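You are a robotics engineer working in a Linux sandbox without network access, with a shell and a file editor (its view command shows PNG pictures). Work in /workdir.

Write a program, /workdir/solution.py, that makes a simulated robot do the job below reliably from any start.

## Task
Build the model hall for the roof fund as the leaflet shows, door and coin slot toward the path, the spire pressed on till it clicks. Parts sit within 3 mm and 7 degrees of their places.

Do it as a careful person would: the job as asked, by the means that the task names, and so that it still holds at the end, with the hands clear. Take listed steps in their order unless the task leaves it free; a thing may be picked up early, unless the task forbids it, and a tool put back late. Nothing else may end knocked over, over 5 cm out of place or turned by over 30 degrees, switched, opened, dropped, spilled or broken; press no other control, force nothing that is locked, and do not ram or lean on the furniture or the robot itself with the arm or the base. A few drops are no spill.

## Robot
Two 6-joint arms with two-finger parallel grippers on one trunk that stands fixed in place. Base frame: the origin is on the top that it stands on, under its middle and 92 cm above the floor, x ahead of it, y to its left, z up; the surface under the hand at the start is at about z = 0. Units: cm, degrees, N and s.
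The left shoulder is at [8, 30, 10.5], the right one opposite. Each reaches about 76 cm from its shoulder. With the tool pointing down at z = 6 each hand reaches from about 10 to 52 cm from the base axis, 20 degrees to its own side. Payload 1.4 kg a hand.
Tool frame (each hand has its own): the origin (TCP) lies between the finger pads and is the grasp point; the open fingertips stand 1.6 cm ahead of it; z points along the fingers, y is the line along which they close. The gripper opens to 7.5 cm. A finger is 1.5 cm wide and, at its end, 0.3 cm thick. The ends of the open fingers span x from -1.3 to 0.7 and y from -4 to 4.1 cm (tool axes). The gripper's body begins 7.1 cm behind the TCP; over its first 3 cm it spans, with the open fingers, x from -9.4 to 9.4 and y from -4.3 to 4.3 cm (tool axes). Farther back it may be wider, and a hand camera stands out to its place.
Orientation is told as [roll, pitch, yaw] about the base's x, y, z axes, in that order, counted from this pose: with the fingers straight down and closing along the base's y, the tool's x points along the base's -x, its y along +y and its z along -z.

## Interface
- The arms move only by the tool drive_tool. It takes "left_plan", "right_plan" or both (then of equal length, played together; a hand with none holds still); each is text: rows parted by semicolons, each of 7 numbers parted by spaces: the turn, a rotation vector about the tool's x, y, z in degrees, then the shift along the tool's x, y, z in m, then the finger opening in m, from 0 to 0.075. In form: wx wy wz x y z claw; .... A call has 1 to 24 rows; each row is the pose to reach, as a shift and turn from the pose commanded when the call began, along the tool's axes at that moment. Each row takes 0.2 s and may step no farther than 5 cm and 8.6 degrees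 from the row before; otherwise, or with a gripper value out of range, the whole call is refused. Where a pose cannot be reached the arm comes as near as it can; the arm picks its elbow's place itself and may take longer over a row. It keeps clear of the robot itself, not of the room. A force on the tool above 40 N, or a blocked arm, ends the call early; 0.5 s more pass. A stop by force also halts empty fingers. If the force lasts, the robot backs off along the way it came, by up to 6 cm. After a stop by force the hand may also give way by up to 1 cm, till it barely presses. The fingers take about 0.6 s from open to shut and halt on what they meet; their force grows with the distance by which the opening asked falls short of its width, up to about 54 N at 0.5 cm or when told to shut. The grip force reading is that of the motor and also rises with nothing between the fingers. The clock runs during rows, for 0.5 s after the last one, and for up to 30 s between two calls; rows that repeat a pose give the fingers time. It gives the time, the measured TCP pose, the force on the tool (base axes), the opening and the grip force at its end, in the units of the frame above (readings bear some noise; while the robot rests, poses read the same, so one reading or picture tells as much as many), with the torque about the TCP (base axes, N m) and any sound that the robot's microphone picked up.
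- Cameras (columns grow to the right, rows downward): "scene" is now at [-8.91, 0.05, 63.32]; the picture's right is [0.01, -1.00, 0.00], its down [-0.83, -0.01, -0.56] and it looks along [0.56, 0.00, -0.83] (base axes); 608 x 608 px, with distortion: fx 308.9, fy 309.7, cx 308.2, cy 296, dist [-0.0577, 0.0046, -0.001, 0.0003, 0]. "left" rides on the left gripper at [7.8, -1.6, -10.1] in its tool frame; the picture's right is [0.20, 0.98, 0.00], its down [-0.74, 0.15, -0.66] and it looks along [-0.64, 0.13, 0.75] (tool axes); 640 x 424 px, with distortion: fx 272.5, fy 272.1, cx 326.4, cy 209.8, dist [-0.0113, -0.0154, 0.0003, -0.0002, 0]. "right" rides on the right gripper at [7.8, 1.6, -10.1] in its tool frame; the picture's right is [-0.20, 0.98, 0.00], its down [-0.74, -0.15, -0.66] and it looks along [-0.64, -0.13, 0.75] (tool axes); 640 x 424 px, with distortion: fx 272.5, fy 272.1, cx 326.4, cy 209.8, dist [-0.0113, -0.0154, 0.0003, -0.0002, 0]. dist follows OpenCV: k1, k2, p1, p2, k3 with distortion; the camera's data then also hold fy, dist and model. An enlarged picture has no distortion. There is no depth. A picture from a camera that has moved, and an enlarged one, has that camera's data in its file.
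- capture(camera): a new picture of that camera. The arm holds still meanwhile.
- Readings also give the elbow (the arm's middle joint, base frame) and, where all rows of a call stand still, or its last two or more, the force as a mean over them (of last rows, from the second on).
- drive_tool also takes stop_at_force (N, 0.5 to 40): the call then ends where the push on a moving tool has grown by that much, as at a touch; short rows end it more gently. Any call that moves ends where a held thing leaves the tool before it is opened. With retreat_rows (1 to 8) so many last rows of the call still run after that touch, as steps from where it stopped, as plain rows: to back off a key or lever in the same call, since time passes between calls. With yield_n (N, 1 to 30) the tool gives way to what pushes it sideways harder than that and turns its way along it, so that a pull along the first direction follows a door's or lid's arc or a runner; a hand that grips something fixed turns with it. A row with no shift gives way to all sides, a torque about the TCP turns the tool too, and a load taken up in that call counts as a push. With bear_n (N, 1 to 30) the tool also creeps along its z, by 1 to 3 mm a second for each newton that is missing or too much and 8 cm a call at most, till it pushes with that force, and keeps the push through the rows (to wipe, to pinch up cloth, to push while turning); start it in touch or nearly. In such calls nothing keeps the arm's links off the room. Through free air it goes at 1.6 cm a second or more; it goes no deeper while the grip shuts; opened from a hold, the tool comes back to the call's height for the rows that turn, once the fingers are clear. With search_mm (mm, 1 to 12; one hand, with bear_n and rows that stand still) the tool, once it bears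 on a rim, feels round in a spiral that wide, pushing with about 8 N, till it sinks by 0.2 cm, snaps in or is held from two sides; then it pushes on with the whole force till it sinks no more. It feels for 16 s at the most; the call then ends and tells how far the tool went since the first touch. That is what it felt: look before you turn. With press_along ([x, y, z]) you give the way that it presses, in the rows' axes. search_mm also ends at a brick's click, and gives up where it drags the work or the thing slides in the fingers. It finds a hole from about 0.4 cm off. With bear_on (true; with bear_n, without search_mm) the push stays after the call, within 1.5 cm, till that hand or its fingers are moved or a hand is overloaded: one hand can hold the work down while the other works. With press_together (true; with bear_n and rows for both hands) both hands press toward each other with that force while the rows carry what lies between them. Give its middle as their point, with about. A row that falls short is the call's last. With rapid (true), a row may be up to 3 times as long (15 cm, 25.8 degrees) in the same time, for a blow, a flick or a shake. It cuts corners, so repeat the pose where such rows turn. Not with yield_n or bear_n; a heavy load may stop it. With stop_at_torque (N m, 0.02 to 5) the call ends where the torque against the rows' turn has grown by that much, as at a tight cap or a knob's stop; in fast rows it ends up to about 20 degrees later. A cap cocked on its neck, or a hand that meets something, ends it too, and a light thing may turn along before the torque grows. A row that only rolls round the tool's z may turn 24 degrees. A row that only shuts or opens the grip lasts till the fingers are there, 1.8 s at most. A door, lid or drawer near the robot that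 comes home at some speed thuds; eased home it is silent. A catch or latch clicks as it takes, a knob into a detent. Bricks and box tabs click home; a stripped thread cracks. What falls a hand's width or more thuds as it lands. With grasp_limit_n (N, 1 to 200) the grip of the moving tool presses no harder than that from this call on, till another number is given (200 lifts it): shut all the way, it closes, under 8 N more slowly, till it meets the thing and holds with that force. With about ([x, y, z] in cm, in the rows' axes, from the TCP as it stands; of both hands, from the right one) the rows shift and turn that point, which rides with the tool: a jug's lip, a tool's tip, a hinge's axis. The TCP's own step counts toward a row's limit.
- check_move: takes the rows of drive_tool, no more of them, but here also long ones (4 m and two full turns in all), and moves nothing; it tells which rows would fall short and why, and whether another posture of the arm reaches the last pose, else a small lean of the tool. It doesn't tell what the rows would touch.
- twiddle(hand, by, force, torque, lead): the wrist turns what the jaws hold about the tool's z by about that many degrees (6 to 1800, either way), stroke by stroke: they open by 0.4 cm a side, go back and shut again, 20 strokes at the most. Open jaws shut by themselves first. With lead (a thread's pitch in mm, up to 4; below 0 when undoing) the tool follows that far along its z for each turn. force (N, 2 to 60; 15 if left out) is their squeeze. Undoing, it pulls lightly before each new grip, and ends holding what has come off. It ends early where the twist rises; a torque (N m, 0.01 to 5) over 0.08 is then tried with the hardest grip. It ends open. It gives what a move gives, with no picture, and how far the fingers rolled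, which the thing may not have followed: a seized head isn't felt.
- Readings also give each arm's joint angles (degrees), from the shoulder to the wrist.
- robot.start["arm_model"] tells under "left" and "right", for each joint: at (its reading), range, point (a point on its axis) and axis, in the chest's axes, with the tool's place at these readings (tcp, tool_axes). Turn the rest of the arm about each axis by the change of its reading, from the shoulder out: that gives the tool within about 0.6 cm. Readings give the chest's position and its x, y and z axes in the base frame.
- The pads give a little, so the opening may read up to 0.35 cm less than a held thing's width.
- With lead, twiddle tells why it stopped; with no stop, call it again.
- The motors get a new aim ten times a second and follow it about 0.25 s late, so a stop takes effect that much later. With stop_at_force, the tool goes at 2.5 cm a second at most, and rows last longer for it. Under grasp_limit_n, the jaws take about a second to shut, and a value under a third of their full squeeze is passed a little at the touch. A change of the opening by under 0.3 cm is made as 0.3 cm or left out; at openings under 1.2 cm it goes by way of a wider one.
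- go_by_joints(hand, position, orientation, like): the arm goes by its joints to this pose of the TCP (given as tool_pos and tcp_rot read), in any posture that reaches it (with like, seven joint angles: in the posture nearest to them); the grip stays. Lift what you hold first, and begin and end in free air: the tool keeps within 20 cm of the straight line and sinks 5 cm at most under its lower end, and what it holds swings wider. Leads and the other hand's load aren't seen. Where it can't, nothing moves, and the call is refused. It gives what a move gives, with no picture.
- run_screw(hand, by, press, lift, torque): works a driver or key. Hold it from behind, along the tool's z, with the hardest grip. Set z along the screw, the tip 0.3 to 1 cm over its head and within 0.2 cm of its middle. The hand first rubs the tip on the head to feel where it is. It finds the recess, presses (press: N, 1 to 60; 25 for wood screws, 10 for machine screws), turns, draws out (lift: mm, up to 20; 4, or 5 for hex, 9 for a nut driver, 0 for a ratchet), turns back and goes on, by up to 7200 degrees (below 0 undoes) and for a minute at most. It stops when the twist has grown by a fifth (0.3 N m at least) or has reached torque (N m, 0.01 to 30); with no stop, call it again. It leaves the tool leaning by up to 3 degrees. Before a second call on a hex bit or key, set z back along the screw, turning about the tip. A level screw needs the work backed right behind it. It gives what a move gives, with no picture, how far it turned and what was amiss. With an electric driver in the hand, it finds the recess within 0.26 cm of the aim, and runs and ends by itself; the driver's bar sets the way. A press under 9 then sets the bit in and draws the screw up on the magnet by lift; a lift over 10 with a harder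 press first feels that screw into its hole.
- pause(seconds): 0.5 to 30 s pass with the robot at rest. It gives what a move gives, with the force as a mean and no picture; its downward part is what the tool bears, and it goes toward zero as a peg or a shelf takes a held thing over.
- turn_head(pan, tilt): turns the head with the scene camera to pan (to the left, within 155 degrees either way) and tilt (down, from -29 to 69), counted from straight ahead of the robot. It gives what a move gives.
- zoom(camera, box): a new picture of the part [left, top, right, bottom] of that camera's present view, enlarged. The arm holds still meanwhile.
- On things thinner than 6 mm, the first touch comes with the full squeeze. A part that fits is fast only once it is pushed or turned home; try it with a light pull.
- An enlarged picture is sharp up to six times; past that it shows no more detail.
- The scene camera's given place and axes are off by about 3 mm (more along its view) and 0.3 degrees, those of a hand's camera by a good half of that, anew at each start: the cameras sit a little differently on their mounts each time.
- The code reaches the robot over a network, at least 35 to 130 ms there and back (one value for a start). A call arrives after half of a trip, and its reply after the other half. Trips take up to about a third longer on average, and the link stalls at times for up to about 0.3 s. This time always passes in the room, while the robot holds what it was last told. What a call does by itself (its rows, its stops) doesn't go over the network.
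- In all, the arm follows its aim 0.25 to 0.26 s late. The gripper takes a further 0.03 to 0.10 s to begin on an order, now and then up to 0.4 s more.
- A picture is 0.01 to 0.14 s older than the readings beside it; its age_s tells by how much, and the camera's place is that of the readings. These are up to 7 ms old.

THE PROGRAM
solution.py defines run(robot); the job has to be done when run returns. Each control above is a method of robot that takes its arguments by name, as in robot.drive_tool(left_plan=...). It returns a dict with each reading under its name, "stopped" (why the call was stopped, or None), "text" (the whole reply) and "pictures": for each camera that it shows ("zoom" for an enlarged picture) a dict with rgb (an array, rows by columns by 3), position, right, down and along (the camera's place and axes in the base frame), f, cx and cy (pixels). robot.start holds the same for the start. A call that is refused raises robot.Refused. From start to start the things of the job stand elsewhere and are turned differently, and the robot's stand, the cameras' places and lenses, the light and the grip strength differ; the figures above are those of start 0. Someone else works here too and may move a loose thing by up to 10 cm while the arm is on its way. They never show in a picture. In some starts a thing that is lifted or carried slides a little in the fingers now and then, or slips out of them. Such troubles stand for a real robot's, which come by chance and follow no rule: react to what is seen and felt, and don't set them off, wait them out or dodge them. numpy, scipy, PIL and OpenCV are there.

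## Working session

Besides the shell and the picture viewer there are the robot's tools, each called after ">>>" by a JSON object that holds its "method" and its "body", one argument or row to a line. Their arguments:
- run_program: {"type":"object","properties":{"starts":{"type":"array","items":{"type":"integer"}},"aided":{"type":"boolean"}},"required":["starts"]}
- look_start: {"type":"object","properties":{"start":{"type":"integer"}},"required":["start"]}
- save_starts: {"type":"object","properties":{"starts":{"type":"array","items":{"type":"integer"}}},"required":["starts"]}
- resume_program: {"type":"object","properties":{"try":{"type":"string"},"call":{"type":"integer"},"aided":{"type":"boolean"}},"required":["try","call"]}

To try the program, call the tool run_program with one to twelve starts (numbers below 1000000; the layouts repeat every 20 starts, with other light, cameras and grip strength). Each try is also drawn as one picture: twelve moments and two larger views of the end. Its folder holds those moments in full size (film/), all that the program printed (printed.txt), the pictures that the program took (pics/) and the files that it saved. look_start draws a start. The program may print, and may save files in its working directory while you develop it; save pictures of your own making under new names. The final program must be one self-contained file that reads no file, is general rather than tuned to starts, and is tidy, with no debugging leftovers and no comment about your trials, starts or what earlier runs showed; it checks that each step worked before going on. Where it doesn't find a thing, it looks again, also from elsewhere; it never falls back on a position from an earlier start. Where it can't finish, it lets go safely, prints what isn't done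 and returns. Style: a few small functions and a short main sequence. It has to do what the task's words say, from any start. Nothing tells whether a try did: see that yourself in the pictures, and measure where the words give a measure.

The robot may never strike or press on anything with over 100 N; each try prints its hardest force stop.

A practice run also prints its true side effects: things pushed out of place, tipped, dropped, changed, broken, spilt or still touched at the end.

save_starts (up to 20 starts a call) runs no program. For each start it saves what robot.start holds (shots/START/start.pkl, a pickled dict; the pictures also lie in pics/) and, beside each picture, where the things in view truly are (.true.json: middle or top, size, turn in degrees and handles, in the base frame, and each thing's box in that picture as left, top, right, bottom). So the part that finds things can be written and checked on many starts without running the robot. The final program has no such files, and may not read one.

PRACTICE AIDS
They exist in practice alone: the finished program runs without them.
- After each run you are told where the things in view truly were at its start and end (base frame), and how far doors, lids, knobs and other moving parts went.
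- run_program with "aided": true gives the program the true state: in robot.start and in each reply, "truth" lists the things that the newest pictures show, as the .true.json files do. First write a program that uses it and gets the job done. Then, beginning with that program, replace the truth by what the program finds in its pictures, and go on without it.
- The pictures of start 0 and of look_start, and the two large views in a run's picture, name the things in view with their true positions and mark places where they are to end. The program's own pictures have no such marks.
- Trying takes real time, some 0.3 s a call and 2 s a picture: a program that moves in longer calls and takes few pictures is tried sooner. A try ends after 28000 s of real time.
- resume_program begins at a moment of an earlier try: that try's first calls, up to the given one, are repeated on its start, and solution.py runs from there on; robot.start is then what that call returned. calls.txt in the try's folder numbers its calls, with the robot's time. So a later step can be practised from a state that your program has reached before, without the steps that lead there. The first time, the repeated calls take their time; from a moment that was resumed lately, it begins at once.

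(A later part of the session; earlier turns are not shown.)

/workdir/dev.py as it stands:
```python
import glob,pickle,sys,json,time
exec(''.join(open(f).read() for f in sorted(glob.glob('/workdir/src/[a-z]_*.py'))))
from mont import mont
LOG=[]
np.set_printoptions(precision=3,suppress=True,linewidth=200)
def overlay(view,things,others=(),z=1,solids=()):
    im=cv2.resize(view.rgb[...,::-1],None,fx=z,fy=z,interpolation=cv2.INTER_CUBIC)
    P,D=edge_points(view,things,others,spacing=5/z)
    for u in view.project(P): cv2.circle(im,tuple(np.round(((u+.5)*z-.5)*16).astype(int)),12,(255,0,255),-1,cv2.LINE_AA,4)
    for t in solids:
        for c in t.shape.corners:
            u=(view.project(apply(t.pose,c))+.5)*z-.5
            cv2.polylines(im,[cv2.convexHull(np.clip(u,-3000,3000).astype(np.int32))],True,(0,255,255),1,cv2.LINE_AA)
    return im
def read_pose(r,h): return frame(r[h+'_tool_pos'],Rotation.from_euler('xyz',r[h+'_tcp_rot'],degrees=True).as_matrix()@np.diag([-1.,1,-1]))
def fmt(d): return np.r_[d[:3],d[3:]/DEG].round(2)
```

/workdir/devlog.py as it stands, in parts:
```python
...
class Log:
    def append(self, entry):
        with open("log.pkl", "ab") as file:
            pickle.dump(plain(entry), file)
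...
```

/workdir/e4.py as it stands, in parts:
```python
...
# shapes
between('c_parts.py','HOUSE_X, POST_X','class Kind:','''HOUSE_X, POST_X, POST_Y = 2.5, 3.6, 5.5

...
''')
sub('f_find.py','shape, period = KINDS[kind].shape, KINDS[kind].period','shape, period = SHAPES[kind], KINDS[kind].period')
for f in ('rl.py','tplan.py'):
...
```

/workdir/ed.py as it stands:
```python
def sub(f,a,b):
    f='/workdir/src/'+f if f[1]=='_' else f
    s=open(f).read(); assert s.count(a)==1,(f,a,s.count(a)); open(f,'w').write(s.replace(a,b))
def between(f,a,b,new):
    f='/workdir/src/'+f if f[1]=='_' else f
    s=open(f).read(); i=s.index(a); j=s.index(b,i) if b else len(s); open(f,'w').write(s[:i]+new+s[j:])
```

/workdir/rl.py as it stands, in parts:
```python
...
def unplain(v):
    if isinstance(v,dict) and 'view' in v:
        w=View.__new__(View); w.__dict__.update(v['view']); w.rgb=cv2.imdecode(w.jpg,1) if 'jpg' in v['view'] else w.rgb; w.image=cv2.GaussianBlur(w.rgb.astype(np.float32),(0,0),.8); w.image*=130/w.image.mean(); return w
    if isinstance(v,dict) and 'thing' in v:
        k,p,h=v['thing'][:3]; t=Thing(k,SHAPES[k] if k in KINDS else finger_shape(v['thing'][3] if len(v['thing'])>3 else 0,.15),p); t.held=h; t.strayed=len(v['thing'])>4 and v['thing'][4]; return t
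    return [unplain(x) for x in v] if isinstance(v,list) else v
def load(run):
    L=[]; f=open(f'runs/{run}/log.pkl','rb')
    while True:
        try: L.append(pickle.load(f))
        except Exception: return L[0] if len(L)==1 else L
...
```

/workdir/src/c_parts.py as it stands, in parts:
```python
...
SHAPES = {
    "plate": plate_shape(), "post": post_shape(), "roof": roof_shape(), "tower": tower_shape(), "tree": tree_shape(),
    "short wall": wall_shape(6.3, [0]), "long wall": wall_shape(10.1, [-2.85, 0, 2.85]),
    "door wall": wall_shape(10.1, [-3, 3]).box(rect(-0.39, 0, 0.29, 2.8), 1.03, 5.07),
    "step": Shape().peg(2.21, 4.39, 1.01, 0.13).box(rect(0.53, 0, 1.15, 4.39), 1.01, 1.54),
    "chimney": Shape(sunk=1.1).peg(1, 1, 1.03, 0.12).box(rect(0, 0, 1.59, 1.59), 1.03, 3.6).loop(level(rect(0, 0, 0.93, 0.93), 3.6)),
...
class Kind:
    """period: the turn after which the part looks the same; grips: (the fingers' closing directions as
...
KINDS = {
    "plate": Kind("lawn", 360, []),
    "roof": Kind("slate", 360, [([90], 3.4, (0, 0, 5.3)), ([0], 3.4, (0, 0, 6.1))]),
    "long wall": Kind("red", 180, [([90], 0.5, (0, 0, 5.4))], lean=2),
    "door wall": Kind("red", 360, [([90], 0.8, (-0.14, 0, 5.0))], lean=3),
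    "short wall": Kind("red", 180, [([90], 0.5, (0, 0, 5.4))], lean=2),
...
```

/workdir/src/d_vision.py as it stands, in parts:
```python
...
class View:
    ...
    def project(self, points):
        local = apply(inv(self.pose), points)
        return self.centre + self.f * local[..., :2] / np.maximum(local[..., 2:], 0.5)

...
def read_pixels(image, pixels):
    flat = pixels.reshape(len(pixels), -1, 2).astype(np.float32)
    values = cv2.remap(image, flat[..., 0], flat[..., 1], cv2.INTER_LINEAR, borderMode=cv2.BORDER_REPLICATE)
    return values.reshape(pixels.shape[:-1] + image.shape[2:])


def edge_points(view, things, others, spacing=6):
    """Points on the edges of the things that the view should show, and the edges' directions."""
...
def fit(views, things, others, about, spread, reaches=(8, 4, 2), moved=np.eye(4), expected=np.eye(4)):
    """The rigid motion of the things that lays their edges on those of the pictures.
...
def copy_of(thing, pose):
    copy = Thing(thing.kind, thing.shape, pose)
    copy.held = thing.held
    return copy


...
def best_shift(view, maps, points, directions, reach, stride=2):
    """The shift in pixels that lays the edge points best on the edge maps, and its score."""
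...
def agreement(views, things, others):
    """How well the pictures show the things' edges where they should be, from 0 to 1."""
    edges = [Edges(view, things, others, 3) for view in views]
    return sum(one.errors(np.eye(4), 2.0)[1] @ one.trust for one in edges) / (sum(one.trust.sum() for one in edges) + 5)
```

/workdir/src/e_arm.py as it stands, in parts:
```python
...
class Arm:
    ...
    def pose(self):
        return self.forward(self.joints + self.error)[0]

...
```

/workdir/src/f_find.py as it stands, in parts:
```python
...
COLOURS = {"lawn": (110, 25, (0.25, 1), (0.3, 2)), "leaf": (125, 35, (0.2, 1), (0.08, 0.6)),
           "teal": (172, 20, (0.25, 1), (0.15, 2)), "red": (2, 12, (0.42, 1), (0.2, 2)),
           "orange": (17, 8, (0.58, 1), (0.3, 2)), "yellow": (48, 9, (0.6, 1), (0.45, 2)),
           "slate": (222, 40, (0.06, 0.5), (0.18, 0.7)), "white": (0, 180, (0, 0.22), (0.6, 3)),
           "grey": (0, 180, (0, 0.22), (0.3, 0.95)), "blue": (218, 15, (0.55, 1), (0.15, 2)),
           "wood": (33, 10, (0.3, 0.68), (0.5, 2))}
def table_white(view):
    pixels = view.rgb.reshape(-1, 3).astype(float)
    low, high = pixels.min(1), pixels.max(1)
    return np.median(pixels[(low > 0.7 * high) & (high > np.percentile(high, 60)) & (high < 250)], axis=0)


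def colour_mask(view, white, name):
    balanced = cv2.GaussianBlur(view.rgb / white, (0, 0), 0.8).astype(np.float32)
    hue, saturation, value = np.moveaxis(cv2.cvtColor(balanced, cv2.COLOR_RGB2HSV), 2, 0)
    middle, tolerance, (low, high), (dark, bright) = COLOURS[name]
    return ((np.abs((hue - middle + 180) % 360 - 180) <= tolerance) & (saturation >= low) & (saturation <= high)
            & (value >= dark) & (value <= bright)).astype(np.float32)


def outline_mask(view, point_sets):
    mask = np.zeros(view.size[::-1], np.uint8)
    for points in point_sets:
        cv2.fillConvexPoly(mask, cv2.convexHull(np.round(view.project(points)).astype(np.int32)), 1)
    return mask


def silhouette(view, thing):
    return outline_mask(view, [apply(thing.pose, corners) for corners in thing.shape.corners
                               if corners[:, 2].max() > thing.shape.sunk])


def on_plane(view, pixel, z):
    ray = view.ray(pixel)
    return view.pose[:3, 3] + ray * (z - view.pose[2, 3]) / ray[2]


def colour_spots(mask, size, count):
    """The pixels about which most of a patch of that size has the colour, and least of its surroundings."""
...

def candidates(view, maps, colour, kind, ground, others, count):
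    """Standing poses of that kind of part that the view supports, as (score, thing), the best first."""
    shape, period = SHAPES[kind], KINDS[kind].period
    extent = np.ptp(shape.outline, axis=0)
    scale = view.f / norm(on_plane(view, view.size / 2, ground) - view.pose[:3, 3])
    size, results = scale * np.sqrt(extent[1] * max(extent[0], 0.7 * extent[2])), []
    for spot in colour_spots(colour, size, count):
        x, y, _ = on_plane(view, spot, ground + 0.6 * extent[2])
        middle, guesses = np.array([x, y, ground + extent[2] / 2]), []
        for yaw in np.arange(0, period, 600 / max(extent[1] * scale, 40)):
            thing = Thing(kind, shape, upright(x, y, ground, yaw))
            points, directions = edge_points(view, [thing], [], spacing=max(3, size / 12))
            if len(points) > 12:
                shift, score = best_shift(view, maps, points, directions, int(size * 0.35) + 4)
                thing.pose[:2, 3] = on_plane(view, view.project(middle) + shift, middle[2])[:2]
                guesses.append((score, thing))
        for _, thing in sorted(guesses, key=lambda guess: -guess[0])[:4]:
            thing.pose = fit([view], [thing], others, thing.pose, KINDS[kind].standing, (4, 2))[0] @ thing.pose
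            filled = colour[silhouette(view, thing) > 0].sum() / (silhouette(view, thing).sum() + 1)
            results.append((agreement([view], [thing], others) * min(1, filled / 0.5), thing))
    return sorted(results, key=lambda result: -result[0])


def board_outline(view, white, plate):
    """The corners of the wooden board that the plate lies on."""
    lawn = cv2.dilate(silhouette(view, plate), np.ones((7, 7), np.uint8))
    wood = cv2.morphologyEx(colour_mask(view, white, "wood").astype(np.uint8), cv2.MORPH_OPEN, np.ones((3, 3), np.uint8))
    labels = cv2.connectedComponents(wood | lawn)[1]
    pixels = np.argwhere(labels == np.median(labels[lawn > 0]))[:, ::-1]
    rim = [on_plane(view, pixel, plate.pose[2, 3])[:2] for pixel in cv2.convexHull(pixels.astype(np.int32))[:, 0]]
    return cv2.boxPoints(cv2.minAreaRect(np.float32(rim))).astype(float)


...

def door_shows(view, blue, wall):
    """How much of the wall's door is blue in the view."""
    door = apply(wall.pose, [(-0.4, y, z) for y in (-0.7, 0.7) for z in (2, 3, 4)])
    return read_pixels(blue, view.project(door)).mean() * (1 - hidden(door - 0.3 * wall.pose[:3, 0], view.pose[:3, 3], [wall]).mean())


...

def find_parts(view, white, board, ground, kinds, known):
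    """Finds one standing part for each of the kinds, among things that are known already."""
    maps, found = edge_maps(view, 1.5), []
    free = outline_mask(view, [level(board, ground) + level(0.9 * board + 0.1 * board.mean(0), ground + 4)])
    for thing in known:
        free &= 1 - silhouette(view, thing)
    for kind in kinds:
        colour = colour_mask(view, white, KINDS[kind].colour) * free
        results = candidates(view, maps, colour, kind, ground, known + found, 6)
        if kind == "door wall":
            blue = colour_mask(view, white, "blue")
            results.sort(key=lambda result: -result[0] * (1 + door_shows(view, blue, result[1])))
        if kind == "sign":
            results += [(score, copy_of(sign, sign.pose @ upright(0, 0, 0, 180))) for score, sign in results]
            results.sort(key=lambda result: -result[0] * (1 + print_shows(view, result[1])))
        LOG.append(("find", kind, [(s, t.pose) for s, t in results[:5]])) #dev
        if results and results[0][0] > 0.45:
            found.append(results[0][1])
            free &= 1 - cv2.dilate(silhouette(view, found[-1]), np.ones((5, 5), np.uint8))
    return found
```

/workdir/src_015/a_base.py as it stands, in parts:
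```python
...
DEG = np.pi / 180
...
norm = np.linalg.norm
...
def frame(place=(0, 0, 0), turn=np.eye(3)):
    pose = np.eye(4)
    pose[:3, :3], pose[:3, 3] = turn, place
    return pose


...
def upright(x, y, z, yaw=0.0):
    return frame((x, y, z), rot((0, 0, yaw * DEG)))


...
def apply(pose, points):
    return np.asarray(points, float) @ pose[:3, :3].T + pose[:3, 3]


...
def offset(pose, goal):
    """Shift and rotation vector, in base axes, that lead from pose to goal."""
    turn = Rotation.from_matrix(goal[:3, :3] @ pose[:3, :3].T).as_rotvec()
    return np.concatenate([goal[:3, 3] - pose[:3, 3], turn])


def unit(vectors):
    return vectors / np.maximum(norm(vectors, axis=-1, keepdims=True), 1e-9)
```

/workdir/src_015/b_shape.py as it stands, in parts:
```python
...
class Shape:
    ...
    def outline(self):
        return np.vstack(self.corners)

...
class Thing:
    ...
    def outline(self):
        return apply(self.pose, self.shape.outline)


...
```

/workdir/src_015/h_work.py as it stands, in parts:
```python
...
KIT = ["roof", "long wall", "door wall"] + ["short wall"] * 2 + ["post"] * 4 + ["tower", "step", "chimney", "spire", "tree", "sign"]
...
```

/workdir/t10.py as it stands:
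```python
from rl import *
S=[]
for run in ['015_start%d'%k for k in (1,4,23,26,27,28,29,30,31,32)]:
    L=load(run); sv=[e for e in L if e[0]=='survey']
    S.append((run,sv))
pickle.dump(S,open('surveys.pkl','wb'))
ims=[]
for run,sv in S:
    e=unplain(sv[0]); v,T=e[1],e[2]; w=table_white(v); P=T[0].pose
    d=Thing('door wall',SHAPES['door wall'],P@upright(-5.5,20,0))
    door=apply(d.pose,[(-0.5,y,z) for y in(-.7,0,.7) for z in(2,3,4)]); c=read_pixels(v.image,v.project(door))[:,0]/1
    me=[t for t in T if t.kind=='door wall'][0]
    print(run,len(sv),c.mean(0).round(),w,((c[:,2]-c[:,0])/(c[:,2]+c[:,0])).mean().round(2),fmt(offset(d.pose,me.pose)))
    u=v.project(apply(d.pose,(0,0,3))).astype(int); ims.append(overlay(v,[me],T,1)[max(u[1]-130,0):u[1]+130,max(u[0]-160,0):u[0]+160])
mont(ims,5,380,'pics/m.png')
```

View /workdir/pics/m.png

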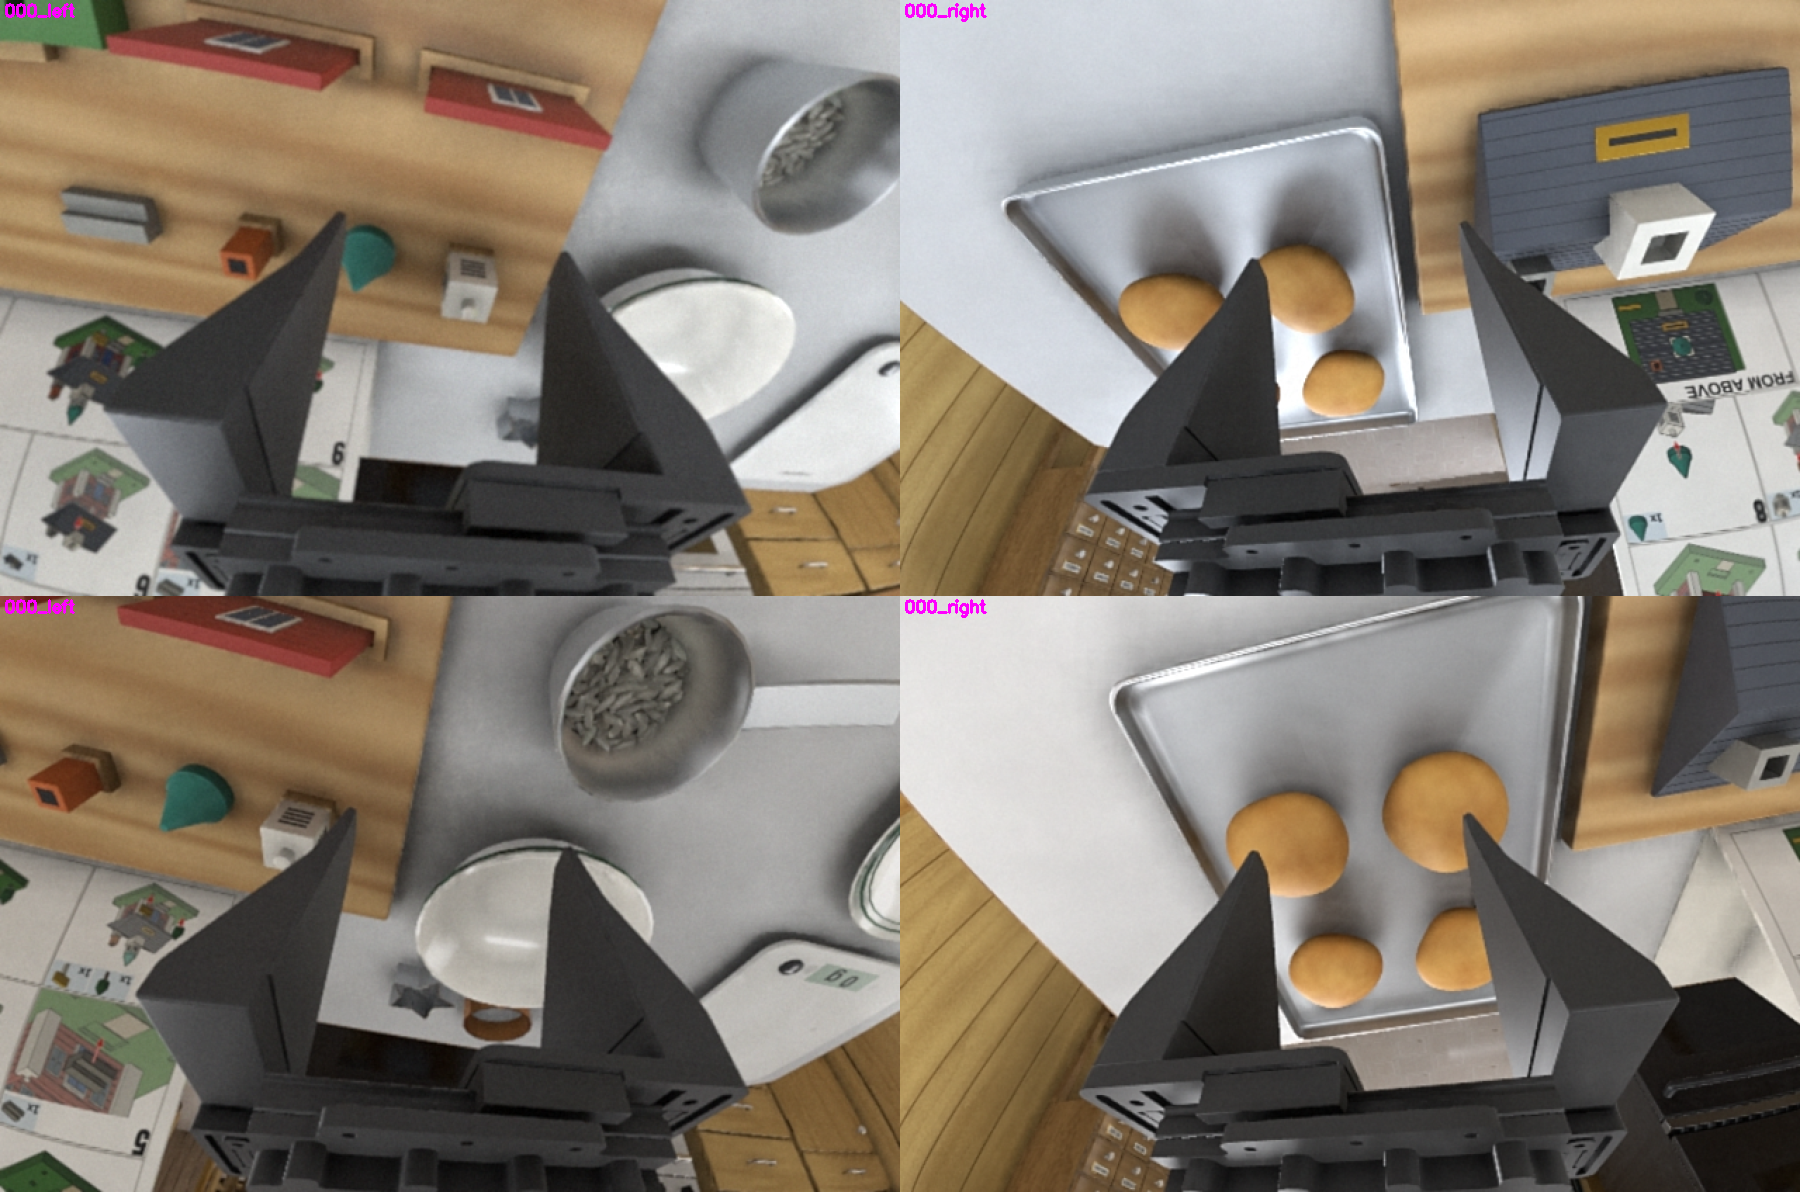

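```bash
cd /workdir; sed -i 's|v.project(door))\[:,0\]/1|v.project(door))|' t10.py; python3 t10.py
```

```text
015_start1 9 [ 71.  87. 124.] [199. 194. 188.] 0.32 [ 0.15 -0.7  -0.02  0.04  2.21 -0.01]
015_start4 5 [49. 63. 96.] [150. 148. 143.] 0.34 [ 0.08  0.06 -0.    0.17  2.37  0.07]
015_start23 5 [ 69.  86. 125.] [219. 220. 215.] 0.33 [  0.19   1.06  -0.01   1.77  -0.03 179.99]
015_start26 5 [ 64.  75. 108.] [212. 206. 200.] 0.28 [ 0.01  0.04 -0.   -0.04  3.11 -0.  ]
015_start27 5 [ 57.  70. 104.] [183. 180. 175.] 0.31 [-0.01 -0.01  0.01 -0.05  2.97 -0.13]
015_start28 8 [ 62.  75. 108.] [201. 204. 203.] 0.3 [ 0.09  0.09 -0.01  0.18  2.32  0.12]
015_start29 8 [53. 65. 97.] [187. 183. 181.] 0.31 [0.08 0.06 0.01 0.15 2.07 0.08]
015_start30 5 [60. 69. 98.] [205. 198. 193.] 0.27 [ 0.13  0.1  -0.    0.24  2.23  0.12]
015_start31 5 [57. 67. 96.] [204. 198. 191.] 0.27 [0.08 0.11 0.   0.22 2.54 0.04]
015_start32 6 [59. 70. 99.] [188. 185. 178.] 0.28 [-0.02  0.03 -0.   -0.    3.15 -0.01]
```

View /workdir/pics/m.png

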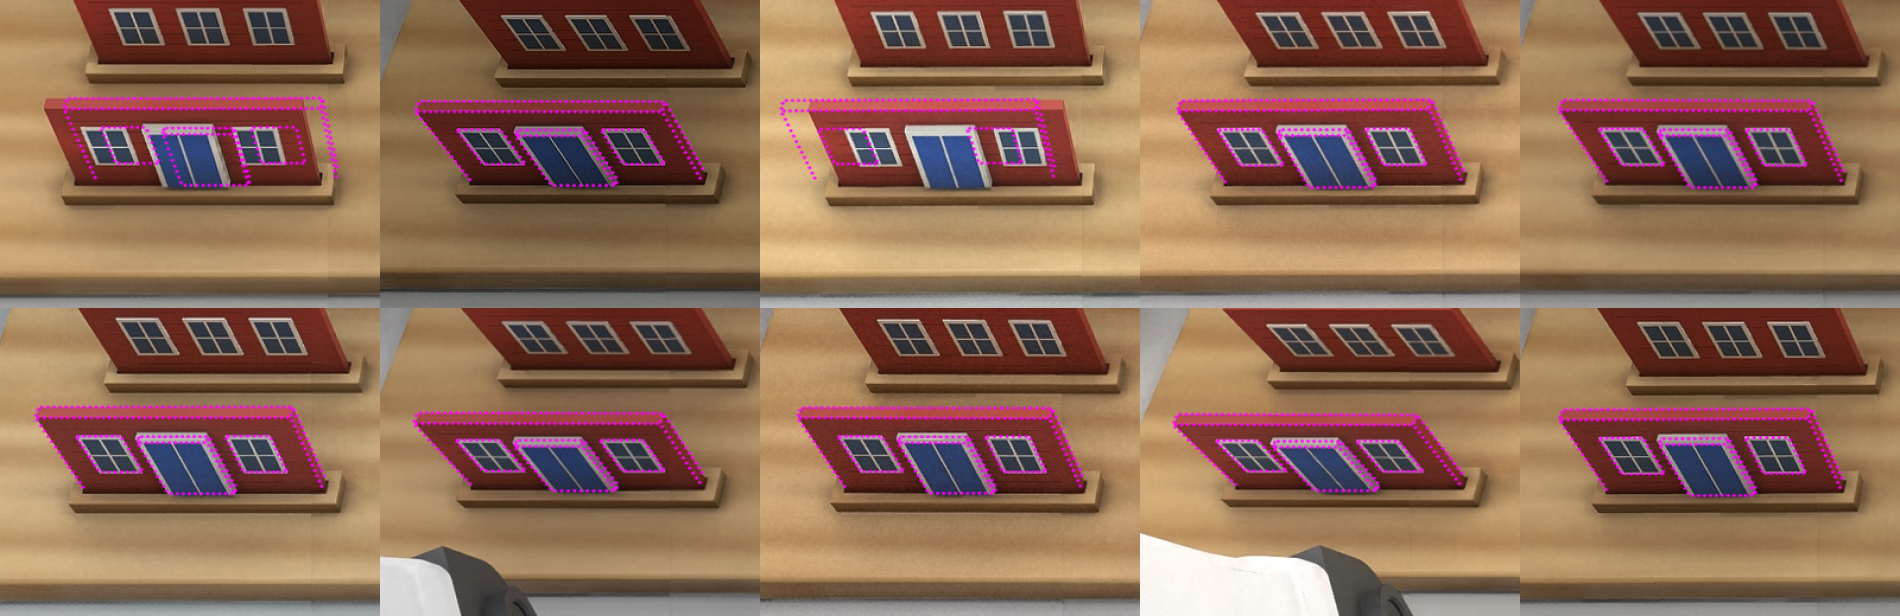

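```bash
cd /workdir; cat > e5.py <<'EOF'
from ed import *
between('f_find.py','def colour_mask','def outline_mask','''def colour_mask(view, white, names):
    """The pixels that have one of the named colours."""
    balanced = cv2.GaussianBlur(view.rgb / white, (0, 0), 0.8).astype(np.float32)
    hue, saturation, value = np.moveaxis(cv2.cvtColor(balanced, cv2.COLOR_RGB2HSV), 2, 0)
    mask = np.zeros(hue.shape, bool)
    for middle, tolerance, (pale, full), (dark, bright) in (COLOURS[name] for name in names.split()):
        mask |= ((np.abs((hue - middle + 180) % 360 - 180) <= tolerance) & (saturation >= pale) & (saturation <= full)
                 & (value >= dark) & (value <= bright))
    return mask.astype(np.float32)


''')
sub('f_find.py','"blue": (218, 15, (0.55, 1), (0.15, 2))','"blue": (218, 20, (0.3, 1), (0.12, 2))')
sub('c_parts.py','"door wall": Kind("red",','"door wall": Kind("red blue",')
between('f_find.py','def candidates','def board_outline','''def shift_onto_edges(view, maps, thing, size):
    """Moves a standing thing, of that size in pixels, to where its edges show best nearby, and gives their score."""
    points, directions = edge_points(view, [thing], [], spacing=max(3, size / 12))
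    if len(points) <= 12:
        return -1.0
    middle = thing.outline.mean(0)
    shift, score = best_shift(view, maps, points, directions, int(size * 0.35) + 4)
    thing.pose = frame(on_plane(view, view.project(middle) + shift, middle[2]) - middle) @ thing.pose
    return score


def candidates(view, maps, colour, kind, ground, others, count):
    """Standing poses of that kind of part that the view supports, as (score, thing), the best first."""
    extent = np.ptp(SHAPES[kind].outline, axis=0)
    scale = view.f / norm(on_plane(view, view.size / 2, ground) - view.pose[:3, 3])
    size, results = scale * np.sqrt(extent[1] * max(extent[0], 0.7 * extent[2])), []
    for spot in colour_spots(colour, size, count):
        x, y, _ = on_plane(view, spot, ground + 0.6 * extent[2])
        yaws = np.arange(0, KINDS[kind].period, 600 / max(extent[1] * scale, 40))
        guesses = [Thing(kind, SHAPES[kind], upright(x, y, ground, yaw)) for yaw in yaws]
        for thing in sorted(guesses, key=lambda guess: -shift_onto_edges(view, maps, guess, size))[:4]:
            shift_onto_edges(view, maps, thing, size)
            thing.pose = fit([view], [thing], others, thing.pose, KINDS[kind].standing, (4, 2))[0] @ thing.pose
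            filled = colour[silhouette(view, thing) > 0].sum() / (silhouette(view, thing).sum() + 1)
            results.append((agreement([view], [thing], others) * min(1, filled / 0.5), thing))
    return sorted(results, key=lambda result: -result[0])


''')
between('f_find.py','def door_shows','def find_parts','''def front_shows(view, part):
    """For the door wall and the sign: 1 if the front is turned to the camera and shows its door or print,
    -1 if it is so turned and bare, else 0."""
    if part.pose[:3, 0] @ unit(part.pose[:3, 3] - view.pose[:3, 3]) < 0.1:
        return 0
    half, low, high = (1.5, 3.7, 4.9) if part.kind == "sign" else (0.9, 2.2, 4.2)
    face = apply(part.pose, [(-0.45, y, z) for y in np.linspace(-half, half, 30) for z in np.linspace(low, high, 8)])
    red, _, blue = read_pixels(view.image, view.project(face)).T
    return np.sign(red.std() / red.mean() - 0.08 if part.kind == "sign" else np.median(blue - red))


''')
between('f_find.py','        if kind == "door wall":','        LOG.append(("find"','''        if kind in ("door wall", "sign"):
            results += [(0.99 * score, copy_of(part, part.pose @ upright(0, 0, 0, 180))) for score, part in results]
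            results.sort(key=lambda result: -result[0] * (1 + front_shows(view, result[1]) / 2))
''')
EOF
python3 e5.py; cat > t11.py <<'EOF'
from rl import *
import dev
S=pickle.load(open('surveys.pkl','rb'))
NOM={'roof':[(15,-20.5)],'long wall':[(.5,20)],'door wall':[(-5.5,20)],'short wall':[(6.5,16),(6.5,25.5)],'post':[(-5.5,-15),(-5.5,-20.5),(0,-15),(0,-20.5)],'tower':[(16.5,26)],'step':[(16.5,6)],'chimney':[(16.5,14)],'spire':[(16.5,20)],'tree':[(1,-27)],'sign':[(-5.5,-27)]}
for run,sv in S[int(sys.argv[1])::2]:
    e=unplain(sv[0]); v,T=e[1],e[2]; P=T[0].pose; t=time.time()
    st=pickle.load(open('shots/%d/start.pkl'%(int(run[9:])%20),'rb'))
    w=table_white(v)
    board=apply(P,[(-10.1,31.4,0),(-10.1,-31.1,0),(23.7,-31.1,0),(23.7,31.4,0)])[:,:2]
    LOG.clear(); F=find_parts(v,w,board,P[2,3],KIT,[T[0]]); out=[]
    for f in F:
        d=min((offset(P@upright(*n,0),f.pose) for n in NOM[f.kind]),key=lambda d:norm(d[:2])); per=KINDS[f.kind].period; yaw=(d[5]/DEG+per/2)%per-per/2
        a=agreement([v],[f],F)
        out.append('%s %.2f'%(f.kind[:4],a)+(' !!%s'%fmt(d) if norm(d[:2])>.3 or abs(yaw)>4 else ''))
    print(run,len(F),'%.0fs'%(time.time()-t),' '.join(out))
EOF
python3 t11.py 0 > o1.txt & python3 t11.py 1 > o2.txt; wait; cat o1.txt o2.txt
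```

```text
015_start1 15 7s roof 0.88 long 0.90 door 0.79 shor 0.89 shor 0.84 post 0.88 post 0.87 post 0.82 post 0.76 towe 0.77 step 0.83 chim 0.84 spir 0.80 tree 0.84 sign 0.82
015_start23 15 7s roof 0.89 long 0.88 door 0.80 shor 0.89 shor 0.85 post 0.86 post 0.82 post 0.79 post 0.78 towe 0.77 step 0.84 chim 0.86 spir 0.79 tree 0.83 sign 0.81
015_start27 15 6s roof 0.85 long 0.87 door 0.78 shor 0.88 shor 0.82 post 0.89 post 0.86 post 0.82 post 0.76 towe 0.80 step 0.89 chim 0.85 spir 0.78 tree 0.79 sign 0.81
015_start29 15 6s roof 0.88 long 0.87 door 0.78 shor 0.88 shor 0.82 post 0.86 post 0.84 post 0.82 post 0.79 towe 0.83 step 0.76 chim 0.85 spir 0.77 tree 0.81 sign 0.84
015_start31 15 7s roof 0.82 long 0.85 door 0.78 shor 0.88 shor 0.81 post 0.87 post 0.87 post 0.81 post 0.77 towe 0.82 step 0.86 chim 0.85 spir 0.79 tree 0.79 sign 0.82
015_start4 15 7s roof 0.88 long 0.89 door 0.80 shor 0.89 shor 0.86 post 0.86 post 0.84 post 0.82 post 0.79 towe 0.82 step 0.79 chim 0.86 spir 0.80 tree 0.81 sign 0.82
015_start26 15 6s roof 0.90 long 0.89 door 0.80 shor 0.88 shor 0.87 post 0.89 post 0.87 post 0.78 post 0.78 towe 0.80 step 0.89 chim 0.85 spir 0.79 tree 0.81 sign 0.82
015_start28 15 7s roof 0.87 long 0.88 door 0.81 shor 0.89 shor 0.87 post 0.88 post 0.88 post 0.78 post 0.76 towe 0.80 step 0.88 chim 0.85 spir 0.77 tree 0.80 sign 0.84
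015_start30 15 7s roof 0.85 long 0.88 door 0.83 shor 0.89 shor 0.86 post 0.88 post 0.86 post 0.85 post 0.79 towe 0.80 step 0.84 chim 0.85 spir 0.79 tree 0.81 sign 0.81
015_start32 15 6s roof 0.88 long 0.89 door 0.80 shor 0.89 shor 0.87 post 0.90 post 0.88 post 0.78 post 0.76 towe 0.80 step 0.81 chim 0.86 spir 0.79 tree 0.82 sign 0.82
```

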